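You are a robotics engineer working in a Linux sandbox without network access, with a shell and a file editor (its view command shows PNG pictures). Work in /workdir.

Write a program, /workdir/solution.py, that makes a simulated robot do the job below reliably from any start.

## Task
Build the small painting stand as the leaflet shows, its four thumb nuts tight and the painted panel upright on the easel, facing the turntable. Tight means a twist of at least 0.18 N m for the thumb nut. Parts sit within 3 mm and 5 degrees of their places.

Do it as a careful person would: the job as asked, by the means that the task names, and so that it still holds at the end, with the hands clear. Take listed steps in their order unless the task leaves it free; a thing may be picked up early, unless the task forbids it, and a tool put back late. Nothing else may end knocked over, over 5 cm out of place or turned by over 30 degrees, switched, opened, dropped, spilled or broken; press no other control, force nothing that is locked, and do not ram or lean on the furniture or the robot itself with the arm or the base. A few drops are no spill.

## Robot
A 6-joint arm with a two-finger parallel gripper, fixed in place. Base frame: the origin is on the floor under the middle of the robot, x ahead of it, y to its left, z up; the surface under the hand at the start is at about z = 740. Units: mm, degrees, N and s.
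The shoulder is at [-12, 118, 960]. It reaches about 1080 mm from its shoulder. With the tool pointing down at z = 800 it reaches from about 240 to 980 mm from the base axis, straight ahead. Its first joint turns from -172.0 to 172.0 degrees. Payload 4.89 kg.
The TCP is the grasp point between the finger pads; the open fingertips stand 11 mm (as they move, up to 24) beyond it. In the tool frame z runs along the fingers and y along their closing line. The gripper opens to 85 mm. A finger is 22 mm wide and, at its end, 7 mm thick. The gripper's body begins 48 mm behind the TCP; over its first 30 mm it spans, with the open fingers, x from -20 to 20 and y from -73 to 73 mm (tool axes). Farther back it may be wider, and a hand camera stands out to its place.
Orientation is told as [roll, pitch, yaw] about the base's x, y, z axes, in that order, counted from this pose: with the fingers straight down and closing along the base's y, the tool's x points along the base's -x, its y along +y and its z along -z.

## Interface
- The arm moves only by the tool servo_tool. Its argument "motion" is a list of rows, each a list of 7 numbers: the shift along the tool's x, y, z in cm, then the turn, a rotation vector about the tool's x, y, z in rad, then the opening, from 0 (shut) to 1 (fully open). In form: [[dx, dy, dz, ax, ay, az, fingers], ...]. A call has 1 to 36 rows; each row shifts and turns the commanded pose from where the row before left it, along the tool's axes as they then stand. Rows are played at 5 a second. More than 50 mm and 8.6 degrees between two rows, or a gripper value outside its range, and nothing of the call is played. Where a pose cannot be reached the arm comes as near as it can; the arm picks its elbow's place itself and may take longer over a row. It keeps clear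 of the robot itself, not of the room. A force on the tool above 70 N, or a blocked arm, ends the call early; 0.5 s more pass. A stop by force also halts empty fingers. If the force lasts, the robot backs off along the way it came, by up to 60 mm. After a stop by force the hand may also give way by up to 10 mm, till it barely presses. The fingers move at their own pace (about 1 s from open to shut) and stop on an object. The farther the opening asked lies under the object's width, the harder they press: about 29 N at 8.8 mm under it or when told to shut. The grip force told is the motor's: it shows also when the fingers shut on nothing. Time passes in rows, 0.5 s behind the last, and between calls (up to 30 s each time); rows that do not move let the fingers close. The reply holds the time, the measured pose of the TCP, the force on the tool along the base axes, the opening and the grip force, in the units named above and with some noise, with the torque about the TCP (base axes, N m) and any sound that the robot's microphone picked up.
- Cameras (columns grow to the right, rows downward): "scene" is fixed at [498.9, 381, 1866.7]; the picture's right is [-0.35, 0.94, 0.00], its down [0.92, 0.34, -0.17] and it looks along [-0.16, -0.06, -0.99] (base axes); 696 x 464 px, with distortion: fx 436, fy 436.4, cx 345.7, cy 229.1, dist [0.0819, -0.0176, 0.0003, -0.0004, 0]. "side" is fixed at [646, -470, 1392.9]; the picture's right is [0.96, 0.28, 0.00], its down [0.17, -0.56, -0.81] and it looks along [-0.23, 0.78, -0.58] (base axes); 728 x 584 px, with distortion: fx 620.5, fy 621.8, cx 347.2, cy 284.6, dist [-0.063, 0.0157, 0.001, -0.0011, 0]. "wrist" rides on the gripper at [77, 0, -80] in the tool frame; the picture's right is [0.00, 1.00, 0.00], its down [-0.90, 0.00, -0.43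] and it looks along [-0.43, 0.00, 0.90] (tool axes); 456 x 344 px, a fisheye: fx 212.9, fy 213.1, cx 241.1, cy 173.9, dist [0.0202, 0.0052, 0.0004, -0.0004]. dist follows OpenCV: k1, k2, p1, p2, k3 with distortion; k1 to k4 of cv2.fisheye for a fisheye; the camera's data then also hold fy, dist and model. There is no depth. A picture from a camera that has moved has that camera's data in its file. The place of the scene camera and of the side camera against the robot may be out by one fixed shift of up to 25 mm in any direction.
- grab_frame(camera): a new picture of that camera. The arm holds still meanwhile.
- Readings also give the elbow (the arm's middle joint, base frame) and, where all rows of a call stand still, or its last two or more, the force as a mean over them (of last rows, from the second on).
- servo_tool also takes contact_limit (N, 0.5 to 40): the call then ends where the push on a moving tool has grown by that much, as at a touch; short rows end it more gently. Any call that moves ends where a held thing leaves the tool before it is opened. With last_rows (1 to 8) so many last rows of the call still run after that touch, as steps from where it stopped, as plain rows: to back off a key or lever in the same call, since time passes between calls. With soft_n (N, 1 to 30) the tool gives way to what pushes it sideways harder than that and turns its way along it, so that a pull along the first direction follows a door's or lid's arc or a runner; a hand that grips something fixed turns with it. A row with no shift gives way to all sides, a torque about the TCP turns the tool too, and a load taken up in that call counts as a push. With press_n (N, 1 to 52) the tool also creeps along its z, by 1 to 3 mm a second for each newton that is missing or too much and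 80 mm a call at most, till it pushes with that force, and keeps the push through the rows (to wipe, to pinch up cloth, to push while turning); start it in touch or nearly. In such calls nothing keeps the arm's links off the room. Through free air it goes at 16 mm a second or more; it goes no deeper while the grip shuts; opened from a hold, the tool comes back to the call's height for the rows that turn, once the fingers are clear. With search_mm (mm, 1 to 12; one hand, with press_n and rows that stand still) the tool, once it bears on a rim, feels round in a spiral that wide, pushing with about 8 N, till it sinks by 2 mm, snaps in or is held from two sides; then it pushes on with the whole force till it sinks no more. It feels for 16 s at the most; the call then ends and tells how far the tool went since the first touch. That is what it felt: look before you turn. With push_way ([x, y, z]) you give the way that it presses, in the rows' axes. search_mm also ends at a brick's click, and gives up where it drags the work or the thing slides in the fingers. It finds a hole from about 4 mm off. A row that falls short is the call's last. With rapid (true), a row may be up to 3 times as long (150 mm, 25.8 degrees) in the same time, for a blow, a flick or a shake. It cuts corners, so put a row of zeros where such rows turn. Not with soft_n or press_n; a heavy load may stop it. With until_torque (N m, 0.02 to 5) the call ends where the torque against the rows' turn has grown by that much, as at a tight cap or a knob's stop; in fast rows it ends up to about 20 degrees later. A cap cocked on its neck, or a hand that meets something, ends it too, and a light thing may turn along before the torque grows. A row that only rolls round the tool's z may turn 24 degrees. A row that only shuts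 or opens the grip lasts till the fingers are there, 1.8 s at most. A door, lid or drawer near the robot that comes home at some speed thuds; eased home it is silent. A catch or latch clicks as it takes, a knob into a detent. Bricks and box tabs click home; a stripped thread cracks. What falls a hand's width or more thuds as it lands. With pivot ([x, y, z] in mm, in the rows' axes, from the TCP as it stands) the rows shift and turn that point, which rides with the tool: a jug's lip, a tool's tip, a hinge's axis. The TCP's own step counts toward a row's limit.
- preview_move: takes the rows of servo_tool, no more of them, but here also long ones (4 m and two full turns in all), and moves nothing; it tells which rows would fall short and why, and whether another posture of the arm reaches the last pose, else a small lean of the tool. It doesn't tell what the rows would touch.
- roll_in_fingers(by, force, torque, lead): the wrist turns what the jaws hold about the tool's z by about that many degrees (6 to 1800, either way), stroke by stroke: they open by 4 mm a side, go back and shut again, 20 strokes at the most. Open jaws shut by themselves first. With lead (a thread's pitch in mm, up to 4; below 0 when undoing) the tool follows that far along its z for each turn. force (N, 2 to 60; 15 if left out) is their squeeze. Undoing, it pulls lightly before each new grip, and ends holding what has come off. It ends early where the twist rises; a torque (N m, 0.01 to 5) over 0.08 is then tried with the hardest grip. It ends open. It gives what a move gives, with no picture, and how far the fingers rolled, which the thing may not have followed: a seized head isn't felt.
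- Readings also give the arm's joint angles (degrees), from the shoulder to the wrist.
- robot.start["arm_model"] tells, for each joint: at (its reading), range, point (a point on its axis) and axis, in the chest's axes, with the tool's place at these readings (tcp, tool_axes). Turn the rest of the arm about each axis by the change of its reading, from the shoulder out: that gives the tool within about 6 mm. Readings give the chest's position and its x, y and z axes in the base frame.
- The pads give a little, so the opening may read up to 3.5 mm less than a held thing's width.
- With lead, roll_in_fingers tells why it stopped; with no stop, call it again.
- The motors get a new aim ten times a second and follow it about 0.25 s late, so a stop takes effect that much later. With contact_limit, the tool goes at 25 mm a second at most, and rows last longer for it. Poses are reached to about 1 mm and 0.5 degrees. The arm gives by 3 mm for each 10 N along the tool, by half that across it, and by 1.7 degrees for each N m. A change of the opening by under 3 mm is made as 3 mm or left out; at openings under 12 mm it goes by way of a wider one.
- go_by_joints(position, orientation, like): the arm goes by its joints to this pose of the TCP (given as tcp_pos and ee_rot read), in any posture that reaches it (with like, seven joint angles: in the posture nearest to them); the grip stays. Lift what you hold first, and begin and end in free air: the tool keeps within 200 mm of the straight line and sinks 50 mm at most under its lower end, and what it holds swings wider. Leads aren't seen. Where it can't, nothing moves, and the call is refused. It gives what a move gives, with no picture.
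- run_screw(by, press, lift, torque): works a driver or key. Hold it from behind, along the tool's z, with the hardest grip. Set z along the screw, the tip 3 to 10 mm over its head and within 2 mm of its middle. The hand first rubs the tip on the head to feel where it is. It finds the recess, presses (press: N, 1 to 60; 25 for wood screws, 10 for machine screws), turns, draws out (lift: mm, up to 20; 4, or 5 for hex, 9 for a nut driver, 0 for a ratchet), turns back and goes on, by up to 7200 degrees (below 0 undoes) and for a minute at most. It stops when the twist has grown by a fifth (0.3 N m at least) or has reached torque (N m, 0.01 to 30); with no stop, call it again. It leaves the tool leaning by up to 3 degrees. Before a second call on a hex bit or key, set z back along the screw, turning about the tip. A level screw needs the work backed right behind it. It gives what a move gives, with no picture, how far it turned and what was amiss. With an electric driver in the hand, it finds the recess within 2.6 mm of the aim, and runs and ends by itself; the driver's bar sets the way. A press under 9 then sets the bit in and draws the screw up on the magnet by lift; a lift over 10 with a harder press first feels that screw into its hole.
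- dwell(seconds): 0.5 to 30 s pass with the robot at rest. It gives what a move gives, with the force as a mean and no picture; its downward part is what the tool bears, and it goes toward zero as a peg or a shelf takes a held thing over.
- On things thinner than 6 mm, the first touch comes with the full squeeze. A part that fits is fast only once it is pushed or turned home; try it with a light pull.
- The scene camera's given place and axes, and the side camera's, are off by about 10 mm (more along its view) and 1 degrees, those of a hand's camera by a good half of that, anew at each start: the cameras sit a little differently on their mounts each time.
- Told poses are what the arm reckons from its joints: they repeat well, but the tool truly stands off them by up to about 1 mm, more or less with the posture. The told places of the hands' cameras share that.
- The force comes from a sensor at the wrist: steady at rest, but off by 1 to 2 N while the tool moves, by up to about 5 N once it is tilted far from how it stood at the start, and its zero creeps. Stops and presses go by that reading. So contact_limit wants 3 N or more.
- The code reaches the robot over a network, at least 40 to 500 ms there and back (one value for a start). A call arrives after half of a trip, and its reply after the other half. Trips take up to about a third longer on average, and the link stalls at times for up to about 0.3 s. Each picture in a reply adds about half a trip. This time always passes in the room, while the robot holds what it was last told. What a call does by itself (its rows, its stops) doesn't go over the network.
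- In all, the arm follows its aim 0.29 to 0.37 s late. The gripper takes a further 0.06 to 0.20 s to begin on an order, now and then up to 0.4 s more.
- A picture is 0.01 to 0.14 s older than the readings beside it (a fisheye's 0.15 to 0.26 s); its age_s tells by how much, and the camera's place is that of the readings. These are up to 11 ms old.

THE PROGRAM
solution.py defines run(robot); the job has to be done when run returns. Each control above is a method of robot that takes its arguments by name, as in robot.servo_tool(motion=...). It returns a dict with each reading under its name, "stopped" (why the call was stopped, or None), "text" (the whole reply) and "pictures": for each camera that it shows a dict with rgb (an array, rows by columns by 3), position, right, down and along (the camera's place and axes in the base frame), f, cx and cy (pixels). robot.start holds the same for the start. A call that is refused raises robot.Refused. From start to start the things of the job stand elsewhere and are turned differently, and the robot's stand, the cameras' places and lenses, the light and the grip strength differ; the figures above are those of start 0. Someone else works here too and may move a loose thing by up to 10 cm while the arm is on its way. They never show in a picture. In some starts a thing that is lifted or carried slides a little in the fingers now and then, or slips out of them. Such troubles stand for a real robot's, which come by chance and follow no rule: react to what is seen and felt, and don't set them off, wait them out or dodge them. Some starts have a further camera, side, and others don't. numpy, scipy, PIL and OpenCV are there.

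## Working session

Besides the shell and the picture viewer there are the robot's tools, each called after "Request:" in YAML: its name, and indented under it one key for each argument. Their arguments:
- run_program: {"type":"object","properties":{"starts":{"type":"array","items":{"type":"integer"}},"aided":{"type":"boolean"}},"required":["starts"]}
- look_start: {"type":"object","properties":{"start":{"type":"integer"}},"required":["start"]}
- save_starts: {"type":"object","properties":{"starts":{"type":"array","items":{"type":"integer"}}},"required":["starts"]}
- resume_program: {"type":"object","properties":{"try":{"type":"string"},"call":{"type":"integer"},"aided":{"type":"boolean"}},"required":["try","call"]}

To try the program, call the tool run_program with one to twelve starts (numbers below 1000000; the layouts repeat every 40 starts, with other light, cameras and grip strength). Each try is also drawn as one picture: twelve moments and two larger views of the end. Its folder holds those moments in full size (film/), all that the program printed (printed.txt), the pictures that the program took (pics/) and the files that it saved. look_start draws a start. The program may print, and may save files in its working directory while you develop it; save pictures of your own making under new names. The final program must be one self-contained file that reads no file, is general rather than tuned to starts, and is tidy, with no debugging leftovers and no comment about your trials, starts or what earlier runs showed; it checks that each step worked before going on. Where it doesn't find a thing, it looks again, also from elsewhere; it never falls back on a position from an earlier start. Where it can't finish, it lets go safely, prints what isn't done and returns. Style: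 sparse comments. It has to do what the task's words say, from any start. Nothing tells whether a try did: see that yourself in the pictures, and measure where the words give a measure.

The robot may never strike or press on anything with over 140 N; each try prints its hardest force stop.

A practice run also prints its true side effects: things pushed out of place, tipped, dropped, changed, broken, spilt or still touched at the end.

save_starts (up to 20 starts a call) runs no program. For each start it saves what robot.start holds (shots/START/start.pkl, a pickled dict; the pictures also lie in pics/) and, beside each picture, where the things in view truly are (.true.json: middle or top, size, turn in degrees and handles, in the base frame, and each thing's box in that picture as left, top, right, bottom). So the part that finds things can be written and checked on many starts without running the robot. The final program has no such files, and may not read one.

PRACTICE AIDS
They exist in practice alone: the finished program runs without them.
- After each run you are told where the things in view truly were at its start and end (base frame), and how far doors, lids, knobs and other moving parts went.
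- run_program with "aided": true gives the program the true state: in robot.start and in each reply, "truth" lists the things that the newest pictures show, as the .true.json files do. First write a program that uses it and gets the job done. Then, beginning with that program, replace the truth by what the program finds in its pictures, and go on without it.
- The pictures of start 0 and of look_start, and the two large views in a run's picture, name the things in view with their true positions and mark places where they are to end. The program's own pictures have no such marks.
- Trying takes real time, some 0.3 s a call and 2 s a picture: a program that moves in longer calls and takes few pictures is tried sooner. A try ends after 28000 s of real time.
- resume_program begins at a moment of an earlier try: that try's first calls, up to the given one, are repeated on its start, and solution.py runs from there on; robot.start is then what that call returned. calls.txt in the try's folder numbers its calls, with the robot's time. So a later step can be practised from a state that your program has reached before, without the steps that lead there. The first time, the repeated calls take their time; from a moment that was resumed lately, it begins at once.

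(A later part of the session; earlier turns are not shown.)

```bash
cd /workdir && cat src/e_scan.py src/f_room.py src/g_arm.py src/h_survey.py
```

```text
# ---------------------------------------------------------------- searching the table

UPRIGHT, INVERTED, ON_SIDE = np.eye(3), turn(X, 180), turn(X, 90)
RESTS = {'rib': [UPRIGHT, turn(Y, 90), turn(Y, -90), INVERTED], 'cheek': [turn(Y, 90), turn(Y, -90)],
         'bar': [UPRIGHT, ON_SIDE, INVERTED], 'panel': [ON_SIDE, ON_SIDE.T], 'ring': [UPRIGHT, INVERTED],
         'leaflet': [turn(X, -30)]}
RESTS.update({kind: [UPRIGHT, ON_SIDE, INVERTED] for kind in ('nut', 'cup', 'dish', 'turntable')})


def resting(kind, R, x, y, floor):
    """The pose of a part turned by R, its middle over (x, y) and its lowest point on the floor."""
    shape = SHAPES[kind]
    middle = R @ shape.middle
    return pose((x - middle[0], y - middle[1], floor - (shape.P @ R[2]).min()), R)


class Chart:
    """The views' colours, laid out on level planes round a centre."""

    def __init__(self, views, centre, reach, cell=2.0):
        self.views, self.cell, self.layers = views, cell, {}
        steps = np.arange(-reach, reach + 1, cell)
        self.grid = np.dstack(np.meshgrid(centre[0] + steps, centre[1] + steps))

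    def layer(self, colour, z):
        if (colour, z) not in self.layers:
            P = np.dstack([self.grid, np.full(self.grid.shape[:2], z)])
            total = count = 0
            for view in self.views:
                uv = view.project(P)
                seen = sample(view.clear, uv / 4)
                total, count = total + seen * sample(view.maps[colour], uv), count + seen
            self.layers[colour, z] = total / np.maximum(count, 0.5), np.minimum(2 * count, 1)
        return self.layers[colour, z]

    def stencil(self, kind, T):
        """What the part covers as seen from above, and a band round that."""
        shape = SHAPES[kind]
        half = int((shape.radius + 14) / self.cell)
        steps = np.arange(-half, half + 1) * self.cell
        heights = apply(T, shape.P)[:, 2]
        P = np.stack(np.meshgrid(steps, steps, np.linspace(heights.min() + 1, heights.max() - 1, 7)), -1)
        inside = (shape.distance(apply(inv(T), P)).min(-1) < 0.5).astype(np.uint8)
        away = cv2.distanceTransform(1 - inside, cv2.DIST_L2, 3) * self.cell
        return inside.astype(np.float32), ((away > 4) & (away < 13)).astype(np.float32)

    def peaks(self, kind, R, floor, count, stencils=None, height=None):
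        """The places and turns where the part's outline suits the colours best, as (score, pose)."""
        shape, T = SHAPES[kind], resting(kind, R, 0, 0, floor)
        value, seen = self.layer(COLOURS[kind], round(height or apply(T, shape.middle)[2]))
        stencils = stencils or self.stencil(kind, T)
        half = len(stencils[0]) // 2
        turns = 1 if shape.round and abs(R[2, 2]) > 0.9 else int(np.clip(shape.radius / 2, 8, 36)) * 2
        best, best_yaw = np.zeros_like(value), np.zeros_like(value)
        for yaw in np.arange(turns) * 360 / turns:
            spin = cv2.getRotationMatrix2D((half, half), -yaw, 1)
            inside, band = (cv2.warpAffine(s, spin, s.shape) for s in stencils)
            kernel = inside / inside.sum() - band / band.sum()
            score = cv2.filter2D(value - 0.5 * seen, -1, kernel, borderType=cv2.BORDER_CONSTANT)
            best_yaw[score > best] = yaw
            best = np.maximum(best, score)
        found = []
        for _ in range(count):
            row, column = np.unravel_index(np.argmax(best), best.shape)
            if best[row, column] < 0.18:
                break
            found.append((best[row, column], level(*self.grid[row, column], 0, best_yaw[row, column]) @ T))
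            cv2.circle(best, (int(column), int(row)), int(max(16, shape.radius / 3) / self.cell), 0, -1)
        return found


# ---------------------------------------------------------------- what stands on the table

class Trouble(Exception):
    """A step didn't go as planned."""


class Thing:
    def __init__(self, kind, T):
        self.kind, self.shape, self.pose = kind, SHAPES[kind], T
        self.seat = None

    @property
    def middle(self):
        return apply(self.pose, self.shape.middle)


class Room:
    def __init__(self, table):
        self.table, self.things, self.spots = table, [], np.zeros((0, 3))

    def add(self, kind, T):
        self.things.append(Thing(kind, T))
        return self.things[-1]

    def all(self, *kinds):
        return [thing for thing in self.things if thing.kind in kinds]

    def solids(self, *without):
        things = [thing for thing in self.things if thing not in without]
        return ([(thing.shape, thing.pose) for thing in things]
                + [(SHAPES['stud'], thing.pose @ pose((x, y, 0))) for thing in things if thing.kind == 'base'
                   for x, y in CORNERS])

    def floor(self, p, *without):
        """The height of what a small thing at p would stand on."""
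        tops = [thing.pose[2, 3] for thing in self.all('base', 'deck', 'rack', 'board') if thing not in without
                and (np.abs(apply(inv(thing.pose), p)[:2]) < thing.shape.high[:2]).all()]
        return max(tops, default=self.table)


class Obstacles:
    def __init__(self, solids, table=-np.inf):
        self.solids, self.table = [(shape, inv(T)) for shape, T in solids], table
        corners = [apply(T, list(itertools.product(*zip(shape.low, shape.high)))) for shape, T in solids]
        self.low = np.array([c.min(0) for c in corners]).reshape(-1, 3)
        self.high = np.array([c.max(0) for c in corners]).reshape(-1, 3)

    def gap(self, P, limit=25.0):
        """The least distance of the points from any obstacle, up to limit."""
        gap = min(limit, P[:, 2].min() - self.table)
        near = ((self.low < P.max(0) + limit) & (self.high > P.min(0) - limit)).all(1)
        for k in np.flatnonzero(near):
            shape, to_shape = self.solids[k]
            q, pad = apply(to_shape, P), max(gap, 0)
            q = q[((q > shape.low - pad) & (q < shape.high + pad)).all(1)]
            if len(q):
                gap = min(gap, shape.distance(q).min())
        return gap


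# ---------------------------------------------------------------- moving

class Slipped(Trouble):
    """The held part left the fingers."""


def reading_pose(reply):
    return pose(reply['tcp_pos'], Rotation.from_euler('xyz', reply['ee_rot'], degrees=True).as_matrix() @ DOWN)


def from_polar(v):
    radius, azimuth, z, lean_x, lean_y, roll = v
    return level(0, 0, z, azimuth) @ pose((radius, 0, 0), turn((lean_x, lean_y, 0), 1) @ turn(Z, roll) @ DOWN)


def apart(A, B):
    d = to_twist(inv(A) @ B)
    return np.linalg.norm(d[:3]), np.linalg.norm(d[3:])


class Arm:
    """Turns poses into rows, and keeps track of the commanded pose (aim) beside the measured one."""

    def __init__(self, robot):
        self.robot, self.linkage = robot, Linkage(robot.start)
        self.read(robot.start)
        self.aim, self.aim_known, self.opening, self.pictures = self.pose, False, self.width, 0
        self.mount = Mount(inv(self.pose) @ camera_pose(robot.start['pictures']['wrist']))

    def read(self, reply):
        self.reply, self.pose = reply, reading_pose(reply)
        self.force, self.torque = np.array(reply['wrist_force']), np.array(reply['wrist_torque'])
        self.width, self.squeeze = reply['gripper_width'], reply['finger_force']
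        return reply['stopped']

    def row(self, step=np.zeros(6)):
        return [float(v) for v in (*step[:3] / 10, *np.radians(step[3:]), min(1.0, self.opening / FULL_OPEN))]

    def play(self, rows, **options):
        stopped = self.read(self.robot.servo_tool(motion=rows, **options))
        if stopped or 'press_n' in options or 'soft_n' in options:
            self.aim, self.aim_known = self.pose, False
        if stopped and 'left the tool' in stopped:
            raise Slipped('it slipped out of the fingers')
        return stopped

    def move(self, *path, step=40.0, rest=0, **options):
        """Goes through the poses in straight lines; returns why it stopped early, or None."""
        stops = [self.aim]
        for T in path:
            last = stops[-1]
            shift, swing = apart(last, T)
            count = int(max(shift / step, swing / 8.4)) + 1
            stops += [between(last, T, (k + 1) / count) for k in range(count)]
        stops += stops[-1:] * rest
        for first in range(0, len(stops) - 1, 36):
            part = stops[first:first + 37]
            stopped = self.play([self.row(to_twist(inv(a) @ b)) for a, b in zip(part, part[1:])], **options)
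            if stopped:
                return stopped
            self.aim = part[-1]
            shift, swing = apart(self.aim, self.pose)
            if shift > 15 or swing > 8 or 'out of reach' in self.reply['text']:
                self.aim, self.aim_known = self.pose, False
                raise Trouble('the arm fell short of its aim')
        return None

    def rolling(self, degrees, step=23.0):
        count = int(np.ceil(abs(degrees) / step))
        return [self.row(np.r_[0, 0, 0, Z * degrees / count])] * count

    def renew_aim(self):
        """Makes the commanded pose known again, by ordering the arm to where it stands."""
        if not self.aim_known or apart(self.aim, self.pose)[0] > 2:
            self.aim, reply = self.pose, self.reply
            try:
                self.read(self.robot.go_by_joints(position=reply['tcp_pos'], orientation=reply['ee_rot'],
                                                  like=reply['joint angles']))
            except self.robot.Refused:
                return
            self.aim_known = True

    def set_fingers(self, opening):
        self.opening = float(np.clip(opening, 0, FULL_OPEN))
        self.play([self.row()])

    def feel(self):
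        self.read(self.robot.dwell(seconds=0.5))
        return self.force

    def look(self):
        picture = self.robot.grab_frame(camera='wrist')['pictures']['wrist']
        self.pictures += 1
        note('told', to_twist(inv(self.mount.told) @ inv(self.pose) @ camera_pose(picture)))  #D
        self.mount.told = between(self.mount.told, inv(self.pose) @ camera_pose(picture), 1 / self.pictures)
        return View(picture, self.mount, self.width)

    def viewpoint(self, target, yaw, slant, distance):
        """The tool pose whose camera sees target along yaw, slant degrees off straight down."""
        camera = self.mount.told
        T = tool_pose((0, 0, 0), yaw, slant - angle(camera[:3, 2], Z))
        return shifted(T, target - apply(T @ camera, (0, 0, distance)))

    def clearance(self, T, points, obstacles, limit=25.0):
        """How far the tool's points and the wrist stay off the obstacles; negative where out of reach."""
        solution = self.linkage.solve(T)
        if solution is None:
            return -99.0
        return min(obstacles.gap(apply(T, points), limit), obstacles.gap(solution[1], limit + WRIST) - WRIST)

    def polar(self, T):
        """Radius, azimuth, height, lean and roll, the roll counted as the last joint turns."""
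        azimuth = heading(T[:3, 3])
        R = turn(Z, -azimuth) @ T[:3, :3]
        lean = aligning(-Z, R[:, 2])
        solution = self.linkage.solve(T, margin=-3)
        near = -12 - solution[0][5] if solution else -12
        roll = near + wrap(heading((lean.T @ R @ DOWN)[:, 0]) - near)
        return np.r_[np.hypot(*T[:2, 3]), azimuth, T[2, 3], to_twist(pose(R=lean))[3:5], roll]

    def within_reach(self, v):
        for shift in (0, 15, 30, 50, 75, 100, 130, 160):
            T = from_polar(v + np.eye(6)[0] * shift * np.sign(650 - v[0]))
            if self.linkage.solve(T):
                break
        return T

    def route(self, start, goal, points, obstacles):
        """The lowest clear way from start to goal, round the robot's axis; None if there is none."""
        a, b = self.polar(start), self.polar(goal)
        ends = [(T, min(8.0, self.clearance(T, points, obstacles)), apply(T, points)[:, 2].min())
                for T in (start, goal)]

        def clear(T):
            gap, low = 20, obstacles.table + 62
            for end, end_gap, end_low in ends:
                away = np.linalg.norm(T[:2, 3] - end[:2, 3]) + apart(T, end)[1]
                gap, low = min(gap, end_gap - 1 + 0.4 * away), min(low, end_low - 2 + 0.6 * away)
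            return apply(T, points)[:, 2].min() > low and self.clearance(T, points, obstacles) > max(gap, -2)

        for rise in (None, 0, 30, 60, 100, 150, 210, 280):
            corners = [a, b]
            if rise is not None:
                corners[1:1] = [np.r_[v[:2], max(a[2], b[2]) + rise, v[3:]] for v in (a, b)]
            path = []
            for p, q in zip(corners, corners[1:]):
                d = np.abs(q - p)
                way = np.linalg.norm([d[0], np.radians(d[1]) * max(p[0], q[0]), d[2]])
                swing = np.linalg.norm([d[3], d[4], q[5] + q[1] - p[5] - p[1]])
                count = int(np.ceil(max(way / 44, swing / 8) - 0.01))
                leg = [self.within_reach(p + (q - p) * (k + 1) / count) for k in range(count)]
                path += leg + leg[-1:]
            if all(map(clear, path)):
                return path[:-2] + [goal]
        return None


# ---------------------------------------------------------------- telling what stands where

STOCK = {'nut': 4, 'bar': 2, 'cup': 1, 'dish': 1, 'turntable': 1}
BLOCK_HEIGHT, BASE_HEIGHT = 14, 11
LEVEL = (8, 8, 4, 0.2, 0.2, 6)
HALF_TURN = pose(R=turn(Z, 180))
RACK_PLACES = ([('rib', pose((x, -74, 0))) for x in (-60, -20)] + [('cheek', pose((x, -68, 0))) for x in (20, 60)]
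               + [('panel', pose((0, 122, -13)))])
BAR_SLOTS = [pose((0, y, -7)) for y in (42, 82)]


def best(fits):
    return max(fits, key=lambda fit: fit.score, default=None)


def fit_at(room, kind, T, views, sigma=LEVEL, reaches=(5, 3, 2, 1.5), without=()):
    return Fit(kind, T, nearest(views, apply(T, SHAPES[kind].middle), 4), sigma, reaches, room.solids(*without))


def find_flat(room, chart, kind, lift=0):
    """The best fit of a large level thing, tried both ways round."""
    fits = []
    for suit, T in chart.peaks(kind, UPRIGHT, room.table + lift, 2):
        for flip in (SAME, HALF_TURN):
            fits.append(fit_at(room, kind, T @ flip, chart.views, reaches=(9, 7, 5, 3, 2, 1.5)))
            fits[-1].score += suit
    if not fits:
        raise Trouble(f'the {kind} is not to be seen')
    return best(fits)


def add_backdrop(room, chart, outward):
    """Enters the leaflets that stand on the table, and the wall behind it."""
    steps = np.arange(-250, 251, chart.cell)
    x, y = np.meshgrid(steps, steps)
    inside = (np.abs(x) < 215) & (y > -70) & (y < -45)
    band = (np.abs(x) < 245) & (y > -100) & (y < -45) & ((np.abs(x) > 226) | (y < -80))
    peaks = chart.peaks('leaflet', RESTS['leaflet'][0], room.table, 8, [np.float32(inside), np.float32(band)],
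                        room.table + 5)
    fits = [fit_at(room, 'leaflet', T, chart.views, (15, 15, 0.5, 1, 1, 4), (12, 8, 5, 3, 2)) for _, T in peaks
            if angle(np.cross(Z, T[:3, 0]), outward) < 35]
    for fit in sorted(fits, key=lambda fit: -fit.score):
        if fit.score > 0.5 and all(np.linalg.norm(fit.pose[:3, 3] - other.pose[:3, 3]) > 400
                                   for other in room.all('leaflet')):
            slid = [fit_at(room, 'leaflet', fit.pose @ pose((x, 0, 0)), chart.views, (8, 1, 0.5, 0.2, 0.2, 0.2), (6,))
                    for x in range(-120, 121, 20)]
            room.add('leaflet', best(slid).pose)
    wood = chart.grid[cv2.blur(chart.layer('wood', round(room.table))[0], (7, 7)) > 0.6]
    yaw = heading(outward) + np.arange(-15, 16)
    reach = wood @ np.array([np.cos(np.radians(yaw)), np.sin(np.radians(yaw))])
    near, far = np.percentile(reach, (0.2, 99.8), axis=0)
    k = np.argmin(far - near)
    room.add('wall', level(0, 0, room.table, yaw[k] - 90) @ pose((0, far[k] + 25, 0)))


def weigh(room, fit, *without):
    """Marks a fit down where it would float, sink into something or rest in an unusual way."""
    gap = Obstacles(room.solids(*without), room.table).gap(apply(fit.pose, SHAPES[fit.kind].P))
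    fit.score -= 0.2 * ramp(abs(gap), 2, 7) * (fit.kind in STOCK) + 0.04 * ramp(fit.pose[2, 2], 1, -1)
    return fit


def find_loose(room, chart, kind, count, without=()):
    """Fits of a part in each way that it can rest, at the likeliest places; the best come first."""
    fits, shape = [], SHAPES[kind]
    for R in RESTS.get(kind, [UPRIGHT]):
        for _, T in chart.peaks(kind, R, room.table + 5, count):
            p = apply(T, shape.middle)
            T = resting(kind, T[:3, :3], *p[:2], room.floor(p, *without))
            flips = [T] if abs(R[2, 2]) > 0.9 and shape.round else [T, pose(p) @ HALF_TURN @ pose(-p) @ T]
            fits += [fit_at(room, kind, U, chart.views, (6, 6, 5, 2, 2, 10), without=without) for U in flips]
    return sorted((weigh(room, fit, *without) for fit in fits if fit.count > 25 and fit.colour > 0.15),
                  key=lambda fit: -fit.score)


def intrudes(room, fit, *without):
    """Whether the fit would lie inside another part."""
    shape = SHAPES[fit.kind]
    P = apply(fit.pose, shape.P[::3])
    for thing in room.things:
        if thing not in without and thing.kind in RESTS:
            if shape.round and thing.shape.round:
                if np.linalg.norm(thing.middle - P.mean(0)) < 0.6 * (shape.radius + thing.shape.radius):
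                    return True
            elif (thing.shape.distance(apply(inv(thing.pose), P)) < 1.5).mean() > 0.3:
                return True
    return False


def front_first(T, views):
    """Turns the base plate's pose so that its yellow FRONT mark lies towards -y."""
    patch = np.array([(x, y, 0) for x in range(-20, 21, 2) for y in range(-100, -72, 2)])[None]

    def yellow(U):
        return sum(1 - sample(view.maps['steel'], view.project(apply(U, patch))).mean()
                   for view in nearest(views, T[:3, 3], 4))

    return max((T, T @ HALF_TURN), key=yellow)


def take_stock(room, views, base):
    """Calibrates the camera and enters all that the views show into the room."""
    centre = unit(base[:3, 3] * (1, 1, 0)) * 580
    deck = find_flat(room, Chart(views, centre, 640, 4.0), 'deck', BLOCK_HEIGHT)
    (base, deck), _ = calibrate(views[0].mount, [('base', base), ('deck', deck.pose)], views)
    room.table = base[2, 3] - BASE_HEIGHT
    room.add('base', front_first(levelled(base), views))
    room.add('deck', best(fit_at(room, 'deck', deck @ flip, views) for flip in (SAME, HALF_TURN)).pose)
    coarse, fine = Chart(views, centre, 720, 4.0), Chart(views, centre, 600, 2.5)
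    for kind, lift in (('board', 0), ('ring', BLOCK_HEIGHT), ('rack', 0)):
        fit = find_flat(room, coarse, kind, lift)
        note(kind, fit)  #D
        room.add(kind, fit.pose)
    rack = room.all('rack')[0]
    options = [[fit_at(room, kind, rack.pose @ flip @ T, views, (4, 4, 1, 1, 1, 2), (3, 2, 1.5))
                for kind, T in RACK_PLACES] for flip in (SAME, HALF_TURN)]
    k = np.argmax([sum(fit.score for fit in fits) for fits in options])
    rack.pose = rack.pose @ (HALF_TURN if k else SAME)
    for fit in options[k]:
        note(fit.kind, fit)  #D
        room.add(fit.kind, fit.pose)
    add_backdrop(room, coarse, rack.pose[:3, 1] * np.sign(rack.pose[:3, 1] @ centre))
    for kind in ('turntable', 'cup', 'dish', 'bar', 'nut'):
        fits = find_loose(room, fine, kind, STOCK[kind] + 1 + STOCK[kind] // 2)
        for fit in fits:
            if len(room.all(kind)) < STOCK[kind] and fit.score > 0.2 and not intrudes(room, fit):
                note(kind, fit)  #D
                room.add(kind, fit.pose)
    bare = (coarse.layer('wood', round(room.table))[0] > 0.75).astype(np.uint8)
    space = cv2.distanceTransform(bare, cv2.DIST_L2, 3) * coarse.cell
    room.spots = np.dstack([coarse.grid, space])[::5, ::5][space[::5, ::5] > 30]


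def settle(room, fit, views, *without):
    """Refits a part that stands nearly as it would on a level floor so that it does so exactly."""
    R, middle = fit.pose[:3, :3], apply(fit.pose, SHAPES[fit.kind].middle)
    for rest in RESTS.get(fit.kind, [UPRIGHT]):
        up = R @ rest[2]
        if SHAPES[fit.kind].round and abs(rest[2, 2]) < 0.1:
            up = unit(Z - R[:, 2] * R[2, 2])
        if angle(up, Z) < 5:
            T = pose(middle, aligning(up, Z) @ R) @ pose(-SHAPES[fit.kind].middle)
            return fit_at(room, fit.kind, T, views, (3, 3, 2, 0.01, 0.01, 3), (2, 1.5), without)
    return fit


def identify(room, thing, guess, views):
    """The best fit of a loose part in close views, whichever way up it lies."""
    kind, shape = thing.kind, thing.shape
    fits = [fit_at(room, kind, guess, views, (5, 5, 3, 1, 1, 4), (7, 5, 3, 2, 1.5), [thing])]
    if shape.round or kind == 'bar' or fits[0].score < 0.7:
        chart = Chart(views, apply(guess, shape.middle), 130 + shape.radius, 2.0)
        fits += find_loose(room, chart, kind, 2, [thing])
    fits = sorted((fit for fit in fits if not intrudes(room, fit, thing)), key=lambda fit: -fit.score)
    fits = [fit_at(room, kind, fit.pose, views, (5, 5, 5, 15, 15, 8), (5, 3, 3, 2, 1.5), [thing]) for fit in fits[:4]]
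    return best([weigh(room, settle(room, fit, views, thing), thing) for fit in fits if fit.count > 25])
```

```bash
cd /workdir && cat src/i_grips.py src/j_steps.py
```

```text
# ---------------------------------------------------------------- choosing a grip

Grip = collections.namedtuple('Grip', 'pose width cost')
Seat = collections.namedtuple('Seat', 'pose depth')
Plan = collections.namedtuple('Plan', 'cost grip pick pick_opening seat place place_opening')

# A point between the pads, the closing line, the width there, how far the fingertips may pass the point
# (None for a plate that lies flat and is taken by its edges) and a cost.
HOLDS = {
    'rib': [((0, y, 16), X, 6, 6, abs(y) / 20) for y in (0, -15, 15, -30, 30, -45, 45, -58, 58)]
    + [((0, y, 13), Z, 26, None, 3) for y in (0, -18, 18, -68, 68)],
    'cheek': [((0, 9, 100), X, 6, 6, 0), ((0, 7, 85), X, 6, 6, 0.2), ((0, 5, 66), X, 6, 6, 1),
              ((0, 4.5, 62), unit(Y - 0.108 * Z), 33, None, 3)],
    'bar': [((x, 0, 14), Y, 6, 6, abs(x) / 20) for x in (0, -15, 15, -30, 30, -42, 42, -52, 52)]
    + [((x, 0, 11), Z, 22, None, 3 + abs(x) / 50) for x in (0, -30, 30, -60, 60)],
    'panel': [((x, 0, 160), Y, 4, 10, abs(x) / 20) for x in (0, -25, 25)],
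    'deck': [((0, 2, -4), X, 24, 8, 0)],
    'ring': [((-0.5, 0, -3), X, 31, 2, 0)],
    'nut': [((0, 0, 10), X, 26, 5.5, 0)],
    'cup': [((0, 0, 40), X, 50, 8, 0)],
    'dish': [((0, 0, 13), X, 52, 4, 0)],
    'turntable': [((0, 0, 14), X, 54, 3.5, 0)],
}
BACK_OFF = 60


@functools.cache
def grips(kind):
    found, shape = [], SHAPES[kind]
    for point, closing, width, depth, cost in HOLDS[kind]:
        across, tip = unit(np.cross(closing, Y if abs(closing[0]) > 0.9 else X)), tip_reach(width)
        pad = np.array([(x, width / 2 - 1, tip - z) for x in range(-9, 10, 2) for z in np.arange(0.5, 30)])
        ways = [closing] if shape.round else [closing, -closing]
        for degrees, y, short in itertools.product(range(0, 360, 10), ways, (0, 2.5, 5) if depth else (0,)):
            z = turn(closing, degrees) @ across
            T = pose(point + ((depth or 0) - short - tip) * z, np.c_[np.cross(y, z), y, z])
            if depth is None:
                down = shape.axes[2] * np.sign(shape.axes[2] @ z)
                T = shifted(T, down * (shape.half - 1 - (apply(T, hand_skin(width)) @ down).max()))
            area = 2 * min((shape.distance(apply(T, pad * (1, side, 1))) < 0).sum() for side in (1, -1))
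            free = area > 24 and shape.distance(apply(T, hand_skin(width + 8))).min() > 1
            if free and (kind not in ('deck', 'ring') or z[2] < -0.999):
                found.append(Grip(T, width, cost + 0.4 * short + 2 * ramp(area, 90, 24)))
    return found


def twins(kind, T):
    """The poses that leave the part looking the same."""
    if SHAPES[kind].round:
        if T[2, 2] < 0.999:
            T = T @ pose(R=turn(Z, heading(T[2, :2]) - 90))
        return [T @ pose(R=turn(Z, spin)) for spin in range(0, 360, 15)]
    return [T, T @ HALF_TURN] if kind in ('rib', 'bar') else [T]


def upward(T):
    """The way that a part leaves its place."""
    return T[:3, 2] if T[2, 2] > 0.95 else Z


def backed(T, distance=BACK_OFF):
    return T @ pose((0, 0, -distance))


class Access:
    """The ways that the hand can get at a part in any of the given seats."""

    def __init__(self, arm, room, thing, seats, lean_limit=72, lean_cost=0.05):
        self.arm, self.grips, self.check = arm, grips(thing.kind), functools.cache(self.check)
        self.obstacles = Obstacles(room.solids(thing), room.table)
        self.options = [(seat, U) for seat in seats for U in twins(thing.kind, seat.pose)]
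        tools = np.array([U for _, U in self.options]) @ np.array([grip.pose for grip in self.grips])[:, None]
        lean = np.degrees(np.arccos(np.clip(-tools[..., 2, 2], -1, 1)))
        roll = np.degrees(np.arctan2(tools[..., 1, 0], tools[..., 0, 0])
                          - np.arctan2(tools[..., 1, 3], tools[..., 0, 3]))
        lowest = np.array([(T[:, 2, :3] @ hand_skin(grip.width + 8)[::3].T).min(1) + T[:, 2, 3]
                           for T, grip in zip(tools, self.grips)])
        self.costs = np.where((lean < lean_limit) & (lowest > room.table + 0.5),
                              lean * lean_cost + np.abs(wrap(roll - 180)) / 400, np.inf)

    def check(self, g, n):
        """The cost of a tight fit and the opening to come in with."""
        grip, U = self.grips[g], self.options[n][1]
        T, found = U @ grip.pose, (np.inf, None)
        if self.obstacles.gap(apply(T, hand_skin(grip.width + 8)[::23]), 1) < 0.5:
            return found
        others = [backed(T), shifted(T, 35 * upward(U)), backed(T, 25)]
        if not all(self.arm.clearance(V, np.zeros((1, 3)), self.obstacles, 2) > -9 for V in others[:2] + [T]):
            return found
        for extra, play in ((0, 14), (1, 8)):
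            opening = min(grip.width + play, FULL_OPEN)
            skin = hand_skin(opening)
            gap = self.arm.clearance(T, skin, self.obstacles, 6)
            if gap > 0.5:
                gap = min(gap, self.obstacles.gap(apply(T, hand_skin(grip.width)), 6),
                          *(self.arm.clearance(V, skin, self.obstacles, 8) - 1 for V in others))
            if gap > 0.5:
                found = min(found, (extra + 2.5 * ramp(gap, 5, 0.5), opening))
            if gap > 3.5 or gap < -3:
                break
        return found

    def best(self, g):
        """For grip number g: the cost, the opening and the number of the option."""
        found = (np.inf, None, None)
        for n in np.argsort(self.costs[g])[:40]:
            if self.costs[g, n] >= found[0] - 0.3:
                break
            cost, opening = self.check(g, n)
            if cost + self.costs[g, n] < found[0]:
                found = (cost + self.costs[g, n], opening, n)
        return found

    def rule_out(self, seat):
        self.costs[:, [other is seat for other, _ in self.options]] = np.inf


def plan_transfer(source, target):
    """The cheapest way to take a part from where it lies to one of the target's seats, or None."""
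    floor = source.costs.min(1) + target.costs.min(1) + [grip.cost for grip in source.grips]
    plan = None
    for g in np.argsort(floor):
        if floor[g] >= (plan.cost - 0.3 if plan else np.inf):
            break
        pick_cost, pick_opening, m = source.best(g)
        if pick_opening:
            place_cost, place_opening, n = target.best(g)
            cost = source.grips[g].cost + pick_cost + place_cost
            if place_opening and (not plan or cost < plan.cost):
                plan = Plan(cost, source.grips[g], source.options[m][1], pick_opening, *target.options[n],
                            place_opening)
    return plan


def stations(room, thing):
    """Places to set a part down for a new grip, as lists of seats, the more upright ones first."""
    kind, shape, obstacles = thing.kind, thing.shape, Obstacles(room.solids(thing))
    rack, spots = room.all('rack')[0].pose, []
    for x, y, space in sorted(room.spots, key=lambda s: abs(np.hypot(*s[:2]) - 600) / 4 - min(s[2], 110)):
        if len(spots) < 4 and space > shape.radius and all(np.hypot(x - a, y - b) > 90 for a, b in spots):
            if obstacles.gap(np.array([(x, y, room.table + 8)]), 200) > shape.radius + 10:
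                spots.append((x, y))

    def on_table(R, yaws):
        return [Seat(resting(kind, turn(Z, yaw) @ R, x, y, room.table), 0) for x, y in spots for yaw in yaws]

    def in_rack(places, depth):
        parts = Obstacles(room.solids(thing, *room.all('rack')))
        return [Seat(rack @ T, depth) for T in places if parts.gap(apply(rack @ T, shape.P)) > 5]

    if shape.round:
        return [on_table(UPRIGHT, [0]), on_table(ON_SIDE, range(0, 360, 30))]
    own_places = [T for other, T in RACK_PLACES if other == kind]
    as_it_lies = on_table(thing.pose[:3, :3], range(0, 360, 30))
    if kind in ('cheek', 'panel'):
        return [in_rack(own_places, 13), as_it_lies]
    if kind in ('bar', 'rib'):
        lying = UPRIGHT if kind == 'bar' else turn(Z, 90)
        on_end = [resting(kind, turn(Y, a) @ lying, x, *BAR_SLOTS[0][1:3, 3]) for x in (0, -30, 30) for a in (90, -90)]
        return [in_rack(own_places or BAR_SLOTS[:1], 7), on_table(UPRIGHT, range(0, 180, 30)), in_rack(on_end, 7),
                as_it_lies]
    return [as_it_lies]


def plan_move(arm, room, thing, seat):
    """The first move of a chain that ends in the seat; on the way the part may be set down for a new grip."""
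    ladder = [[seat]] + [seats for seats in stations(room, thing) if seats]

    @functools.cache
    def target(rung):
        if rung:
            return Access(arm, room, thing, ladder[rung])
        return Access(arm, room, thing, ladder[0], 3 if thing.kind == 'nut' else 24, 0.15)

    def first_move(start, rungs):
        source = Access(arm, room, thing, [start])
        for rung, _ in itertools.product(range(rungs), range(12)):
            plan = plan_transfer(source, target(rung))
            if plan and (rung == 0 or first_move(plan.seat, rung)):
                return plan
            if plan:
                target(rung).rule_out(plan.seat)
        return None

    return first_move(Seat(thing.pose, 0), len(ladder))


# ---------------------------------------------------------------- the leaflet's steps

Step = collections.namedtuple('Step', 'kind support seat depth')
STEPS = ([Step('rib', 'base', pose((x, 0, 0)), 5) for x in (70, -70)]
         + [Step('deck', 'base', pose((0, 0, DECK_TOP)), 27), Step('ring', 'base', pose((70, 0, RING_TOP)), 19)]
         + [Step('nut', 'base', pose((x, y, RING_TOP if x > 0 else DECK_TOP)), 0) for x, y in CORNERS]
         + [Step('cheek', 'deck', pose((x, CHEEK_Y, 0)), 12) for x in (48, -48)]
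         + [Step('bar', 'deck', pose((0, CHEEK_Y + y, z)), 20) for y, z in ((28.9, 28), (10.5, 100))]
         + [Step('cup', 'ring', pose((46, -40, -26)), 26), Step('dish', 'ring', pose((40, 40, -6)), 6),
            Step('turntable', 'deck', pose((0, -58, -8)), 8),
            Step('panel', 'deck', pose((0, 35.8, 10.4), turn(X, -EASEL_LEAN)), 18)])
```

```bash
cd /workdir && cat src/k_work.py src/m_job.py; cat tmp/dev.py tmp/ed.py
```

```text
# ---------------------------------------------------------------- looking, picking and placing

SURE = 0.6


class Worker:
    def __init__(self, robot):
        self.arm = Arm(robot)
        self.room = Room(self.arm.pose[2, 3] - 300)
        self.held = self.hold = None

    def points(self, opening=None):
        skin = hand_skin(opening or self.arm.width)
        return np.vstack([skin, apply(self.hold, self.held.shape.P)]) if self.held else skin

    def obstacles(self):
        return Obstacles(self.room.solids(self.held), self.room.table)

    def travel(self, goal, opening=None, obstacles=None):
        arm = self.arm
        arm.renew_aim()
        if opening and opening < arm.width - 2:
            arm.set_fingers(opening)
        path = arm.route(arm.aim, goal, self.points(), obstacles or self.obstacles())
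        if not path:
            raise Trouble('there is no clear way')
        if arm.move(*path, step=48, rest=2):
            raise Trouble('the hand met something on its way')
        if opening and opening > arm.width + 2:
            arm.set_fingers(opening)

    def sweep(self, azimuth, radius=640, height=310, roll=90):
        """Pictures of the whole work area, from above all that stands there."""
        views, above = [], Obstacles(self.room.solids(), self.room.table + 160)
        for offset in sorted(np.linspace(-41, 49, 8), reverse=heading(self.arm.aim[:3, 3]) >= azimuth - 10):
            self.travel(from_polar((radius, azimuth + offset, self.room.table + height, 0, 0, roll)), FULL_OPEN, above)
            views.append(self.arm.look())
        return views

    def survey(self):
        arm, room = self.arm, self.room
        azimuth, above = heading(arm.pose[:3, 3]), Obstacles([], room.table + 160)
        view = View(arm.reply['pictures']['wrist'], arm.mount, arm.width)
        for offset in (0, -30, 30, -60, 60, None):
            peaks = Chart([view], view.tool[:3, 3], 600, 4.0).peaks('base', UPRIGHT, room.table + 3, 3)
            fits = [Fit('base', T, [view], (15, 15, 15, 1.5, 1.5, 5), (8, 5, 3, 2)) for _, T in peaks]
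            fits = [fit for fit in fits if fit.edge * min(1, fit.count / 280) > 0.8]
            if fits:
                break
            if offset is None:
                raise Trouble('the base plate is not to be seen')
            self.travel(from_polar((640, azimuth + offset, room.table + 460, 0, 8, 0)), obstacles=above)
            view = arm.look()
        base = best(fits).pose
        azimuth = heading(base[:3, 3])
        views = self.sweep(azimuth)
        for yaw, slant in ((70, 55), (20, 5), (-50, 50), (-110, 10), (-170, 35)):
            T = arm.viewpoint(base[:3, 3], azimuth + yaw, slant, 280 / np.cos(np.radians(slant)))
            if arm.route(arm.aim, T, self.points(), above):
                self.travel(T, obstacles=above)
                views.append(arm.look())
        take_stock(room, views, base)

    def look_at(self, kind, T, earlier, *without):
        """A close picture of the part at T, from another side than the earlier ones."""
        arm, shape, obstacles = self.arm, SHAPES[kind], self.obstacles()
        target, P, options = apply(T, shape.middle), apply(T, shape.P[::len(shape.P) // 24]), []
        for yaw, slant, far in itertools.product(range(0, 360, 30), (14, 28, 42), (1, 1.3, 1.7, 2.2)):
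            U = arm.viewpoint(target, yaw, slant, far * (150 + shape.radius))
            eye = (U @ arm.mount.told)[:3, 3]
            parallax = min([angle(eye - target, view.camera[:3, 3] - target) for view in earlier], default=50)
            options.append((apart(arm.aim, U)[1] / 100 + 2 * far + 4 * ramp(parallax, 50, 10), U, eye))
        options.sort(key=lambda option: option[0])
        for allowed in (0.15, 0.5, 1):
            for _, U, eye in options:
                if arm.clearance(U, self.points(FULL_OPEN), obstacles) < 22:
                    continue
                hidden = np.any([other.hides(apply(inv(V), P), apply(inv(V), eye))
                                 for other, V in self.room.solids(*without)], axis=0)
                if hidden.mean() <= allowed and arm.route(arm.aim, U, self.points(), obstacles):
                    self.travel(U, FULL_OPEN)
                    return arm.look()
        raise Trouble('it cannot be seen from anywhere')

    def inspect(self, thing, guess):
        """Looks for the loose part near the guessed pose; true if it is found there."""
        views = [self.look_at(thing.kind, guess, [], thing)]
        for _ in range(2):
            views.append(self.look_at(thing.kind, guess, views, thing))
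            fit = identify(self.room, thing, guess, views)
            note('inspect', thing.kind, fit)  #D
            if fit and fit.score > SURE and np.linalg.norm(apply(fit.pose, thing.shape.middle)
                                                           - apply(guess, thing.shape.middle)) < 30:
                thing.pose = fit.pose
                return True
            if fit:
                guess, views = fit.pose, views[-1:]
        return False

    def pick(self, thing, plan):
        arm, grip = self.arm, plan.grip
        self.travel(backed(plan.pick @ grip.pose), plan.pick_opening)
        fit = Fit(thing.kind, plan.pick, [arm.look()], (1, 1, 0.5, 0.1, 0.1, 0.01 if thing.shape.round else 0.5),
                  others=self.room.solids(thing))
        note('pick', fit, plan.cost, grip.pose)  #D
        if fit.count > 20 and fit.score < 0.45:
            raise Trouble('it is no longer where it was')
        T = fit.pose @ grip.pose
        arm.move(backed(T, 30), contact_limit=10)
        if arm.move(backed(T, 6), contact_limit=8) or arm.move(T, step=2, contact_limit=8, rest=1):
            note('touch', to_twist(inv(T) @ arm.pose), arm.force)  #D
            if apart(arm.pose, T)[0] > 3:
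                arm.move(backed(T))
                raise Trouble('the fingers met something')
        arm.set_fingers(0)
        arm.play([arm.row()] * 2)
        note('grip', arm.width, arm.squeeze, arm.force, to_twist(inv(T) @ arm.pose))  #D
        if not -3.8 < arm.width - grip.width < 1.5:
            arm.set_fingers(max(plan.pick_opening, arm.width + 6))
            arm.move(backed(T))
            raise Trouble('the grip missed it')
        error = to_twist(inv(arm.pose) @ T) * (1, 0, 1, 0, 1, 0)
        self.held, self.hold = thing, from_twist(error) @ inv(grip.pose)
        arm.move(shifted(T, 15 * upward(plan.pick)), step=8)
        arm.move(shifted(T, 35 * upward(plan.pick)))

    def measure_hold(self, view):
        """Finds how the part really sits in the fingers."""
        thing, pads = self.held, view.tool @ pose((0, 0, 16))
        fit = Fit(thing.kind, view.tool @ self.hold, [view], (1.5, 0.7, 1, 0.3, 1.5, 0.4), (6, 4, 3, 2, 1.5), about=pads)
        note('hold', fit)  #D
        self.hold = inv(view.tool) @ fit.pose

    def follow_stand(self, views, kind):
        """Refits one of the stand's plates and moves all that is built along with it."""
        plate = self.room.all(kind)[0]
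        others = self.room.solids(plate, self.held)
        if self.held:
            others.append((self.held.shape, views[0].tool @ self.hold))
        fit = Fit(kind, plate.pose, views, (2, 2, 0.7, 0.1, 0.1, 1), others=others)
        note('stand', kind, fit)  #D
        if fit.count > 60 and fit.edge > 0.6:
            change = fit.pose @ inv(plate.pose)
            for thing in self.room.things:
                if thing.seat or thing.kind == 'base':
                    thing.pose = change @ thing.pose
            return change
        return SAME

    def lower(self, place, depth):
        """Lets the held part down into its place, feeling for the opening where it meets a rim."""
        arm, up = self.arm, upward(place)
        T = place @ inv(self.hold)

        def short():
            return (arm.pose[:3, 3] - T[:3, 3]) @ up

        arm.move(shifted(T, (depth + 4) * up), contact_limit=8, rest=2)
        note('entry', short(), to_twist(inv(place) @ arm.pose @ self.hold), arm.force)  #D
        stopped = arm.move(shifted(T, -4 * up), step=1.5, contact_limit=6)
        note('down', bool(stopped), short(), to_twist(inv(place) @ arm.pose @ self.hold), arm.force, arm.torque)  #D
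        for _ in range(2):
            if short() < 1.5:
                break
            arm.play([arm.row()] * 10, press_n=12, search_mm=3)
            note('search', said(arm.reply), short(), to_twist(inv(place) @ arm.pose @ self.hold), arm.force)  #D
        return short() < 2

    def release(self, opening):
        arm, thing = self.arm, self.held
        thing.pose, self.held = arm.pose @ self.hold, None
        arm.set_fingers(opening)
        arm.move(backed(arm.aim), rest=2)


# ---------------------------------------------------------------- the job

PITCH, NUT_GRIP, NUT_OPENING = 1.0, 28.4, 36


class Builder(Worker):
    def choose(self, kind):
        """Of the loose parts of a kind, the one with the most room above it."""
        def room_above(thing):
            return Obstacles(self.room.solids(thing)).gap(thing.middle[None] + (0, 0, 90), 90)

        return max((thing for thing in self.room.all(kind) if not thing.seat), key=room_above)

    def seat(self, step):
        return Seat(self.room.all(step.support)[0].pose @ step.seat, step.depth)

    def sweep_of(self, nut):
        """The tool's pose at the start of the widest clear stroke round a nut, and that stroke's angle."""
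        arm = self.arm
        T = tool_pose(apply(nut.pose, (0, 0, NUT_GRIP)), heading(nut.pose[:3, 3]))
        last_joint = arm.linkage.solve(T)[0][5]
        around = Obstacles(self.room.solids(*self.room.all('base', 'deck', 'ring', 'nut', 'rib')))
        poses = [T @ pose(R=turn(Z, q - last_joint)) for q in range(-160, 161, 10)]
        runs = itertools.groupby(poses, lambda U: arm.clearance(U, hand_skin(NUT_OPENING), around) > 14)
        widest = max((list(run) for clear, run in runs if clear), key=len, default=[])
        if len(widest) < 4:
            raise Trouble('there is no room to turn it')
        return widest[0], 10 * (len(widest) - 1)

    def reach_nut(self, nut):
        """Puts the open fingers round a nut on its stud; returns the angle of a stroke."""
        T, stroke = self.sweep_of(nut)
        self.travel(backed(T, 40), NUT_OPENING)
        if self.arm.move(T, contact_limit=8, rest=1):
            raise Trouble('the fingers met something')
        return stroke

    def stroke(self, nut, degrees, torque, step=23.0):
        """Grips the nut, turns it and goes back; returns how far it turned and whether it took the torque."""
        arm, start = self.arm, self.arm.aim
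        arm.set_fingers(0)
        before = arm.reply['joint angles'][6]
        if abs(arm.width - 25.5) > 2.5:
            raise Trouble('the fingers missed it')
        note('shut', arm.width, arm.force, arm.torque * 10)  #D
        tight = arm.play([arm.row(np.r_[Z, 0, 0, 0])] + arm.rolling(degrees, step) + [arm.row()], until_torque=torque)
        turned = arm.reply['joint angles'][6] - before
        note('turn', turned, said(arm.reply)[:90], arm.force, arm.torque * 10, arm.width)  #D
        nut.pose = shifted(nut.pose, -Z * PITCH * turned / 360)
        arm.set_fingers(NUT_OPENING)
        arm.play(arm.rolling(-turned) + [arm.row(np.r_[Z * (PITCH * turned / 360 - 1), 0, 0, 0])])
        arm.aim = arm.pose if tight else shifted(start, -Z * PITCH * turned / 360)
        if tight:
            arm.move(shifted(start, -Z * PITCH * turned / 360))
        return turned, bool(tight)

    def run_down(self, nut, place, seat):
        """Sets the held nut on its stud and spins it down until it nearly bears."""
        arm = self.arm
        T = place @ inv(self.hold)
        arm.move(shifted(T, 4 * Z), contact_limit=8, rest=2)
        stopped = arm.move(shifted(T, -9 * Z), step=1.5, contact_limit=5)
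        note('down', bool(stopped), to_twist(inv(place) @ arm.pose @ self.hold), arm.force)
        height = (arm.pose @ self.hold)[2, 3]
        self.held, nut.pose = None, pose(np.r_[place[:2, 3], height])
        arm.set_fingers(NUT_OPENING)
        arm.move(backed(arm.aim, 40), rest=1)
        stroke = self.reach_nut(nut)
        while nut.pose[2, 3] > seat[2, 3] + 0.9:
            turned, tight = self.stroke(nut, min(stroke, (nut.pose[2, 3] - seat[2, 3] - 0.7) / PITCH * 360), 0.1)
            if tight:
                break
        arm.move(backed(arm.aim), rest=2)

    def tighten(self):
        arm = self.arm
        nuts = sorted(self.room.all('nut'), key=lambda nut: [s is nut.seat for s in STEPS].index(True))
        for torque in (0.08, 0.26, 0.26):
            for nut in (nuts[k] for k in (3, 0, 1, 2)):
                stroke, total = self.reach_nut(nut), 0
                for _ in range(6):
                    turned, tight = self.stroke(nut, min(stroke, 200 if torque < 0.1 else 100), torque, 6 if torque < 0.1 else 3)
                    total += turned
                    if tight:
                        break
                arm.move(backed(arm.aim, 40), rest=1)
                note('TIGHT', torque, total, [t for t in arm.reply.get('truth', []) if 'nut' in t['name']][:0])

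    def fit_part(self, step):
        arm = self.arm
        thing = self.choose(step.kind)
        for _ in range(4):
            if not self.inspect(thing, thing.pose):
                raise Trouble('it is not to be found')
            seat = self.seat(step)
            plan = plan_move(arm, self.room, thing, seat)
            if not plan:
                raise Trouble('there is no room to grip it')
            self.pick(thing, plan)
            place, depth = plan.place, plan.seat.depth
            if step.kind == 'nut' and plan.seat is seat:
                place = shifted(place, (STUD_TOP - step.seat[2, 3]) * Z)
            self.travel(shifted(place, (depth + 15) * upward(place)) @ inv(self.hold))
            view = arm.look()
            self.measure_hold(view)
            if plan.seat is seat:
                place = self.follow_stand([view], 'deck' if self.room.all('deck')[0].seat else 'base') @ place
            if step.kind == 'nut' and plan.seat is seat:
                self.run_down(thing, place, seat.pose)
            elif not self.lower(place, depth):
                raise Trouble('it does not go in')
            else:
                self.release(plan.place_opening)
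            if plan.seat is seat:
                break
        view = arm.look()
        T = self.seat(step).pose
        fit = Fit(step.kind, T, [view], (2, 2, 1, 0.5, 0.5, 0.01 if thing.shape.round else 1), others=self.room.solids(thing))
        note('check', fit, inv(T) @ thing.pose)  #D
        thing.pose, thing.seat = T, step
        self.follow_stand([view], 'deck' if self.room.all('deck')[0].seat else 'base')
import pickle,glob,sys,os,json
src=''.join(open(f).read() for f in sorted(glob.glob('/workdir/src/[a-y]_*.py')))
exec(compile(src,'lib','exec'),globals())
np.set_printoptions(suppress=True,precision=2,linewidth=170)
def mount0():
    s=pickle.load(open('/workdir/shots/0/start.pkl','rb'))
    T=pose(s['tcp_pos'],Rotation.from_euler('xyz',s['ee_rot'],degrees=True).as_matrix()@DOWN)
    return Mount(inv(T)@camera_pose(s['pictures']['wrist']))
def P6_(T):
    e=Rotation.from_matrix(T[:3,:3]).as_euler('xyz',degrees=True); return np.r_[T[:3,3],e].round(2)
def draw(view,items,k=3,crop=None,raw=False):
    im=cv2.resize(view.rgb[:,:,::-1],None,fx=k,fy=k,interpolation=cv2.INTER_CUBIC)
    pts=[]
    for kind,T in items:
        m=view.match(kind,T,1.5,[(SHAPES[a],b) for a,b in items if b is not T])
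        if not len(m.P): continue
        uv=view.project(apply(T,m.P)); pts.append(uv)
        for u,w,o in zip(uv,m.weight,m.off):
            if not raw: cv2.circle(im,tuple(np.round(((u+.5)*k-.5)*16).astype(int).tolist()),14,(0,200,0) if w>0.2 and abs(o)<.8 else (0,0,255),-1,cv2.LINE_AA,4)
    if crop and pts:
        c=(np.vstack(pts).min(0)+np.vstack(pts).max(0))/2*k
        im=cv2.getRectSubPix(im,crop,(float(c[0]),float(c[1])))
    return im
def sheet(ims,cols,name='/workdir/tmp/a.png'):
    ims=list(ims)
    while len(ims)%cols: ims.append(ims[0]*0)
    cv2.imwrite(name,np.vstack([np.hstack(ims[i:i+cols]) for i in range(0,len(ims),cols)]))
def load_survey(i):
    s=pickle.load(open(f'/workdir/shots/{i}/start.pkl','rb'))
    pics,base=pickle.load(open(f'/workdir/runs/015_start{i}/survey.pkl','rb'))
    m=Mount(inv(reading_pose(s))@camera_pose(s['pictures']['wrist'])); views=[View(p,m,85) for p in pics]
    if os.path.exists(f'/workdir/tmp/room{i}.pkl'):
        items,table,m.fix=pickle.load(open(f'/workdir/tmp/room{i}.pkl','rb')); m.doubt=2
    else: items=None
    return s,views,base,items
def load_run(run):
    d=pickle.load(open(f'/workdir/runs/{run}/ck0.pkl','rb')); m=Mount(d['mount'][0]); m.fix,m.doubt,m.gain=d['mount'][1:]
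    calls=[int(l.split()[0]) for l in open(f'/workdir/runs/{run}/calls.txt') if 'grab_frame' in l]
    fs=sorted(f for f in glob.glob(f'/workdir/runs/{run}/pics/*_wrist.json') if '000_' not in f); pics={}
    for c,f in zip(calls,fs):
        p=json.load(open(f)); p['rgb']=cv2.imread(f[:-4]+'png')[:,:,::-1].copy(); pics[c]=p
    return d,m,pics
def sub(f,a,b):
    f='/workdir/src/'+f
    s=open(f).read(); assert a in s,(f,a[:70]); open(f,'w').write(s.replace(a,b,1))
```

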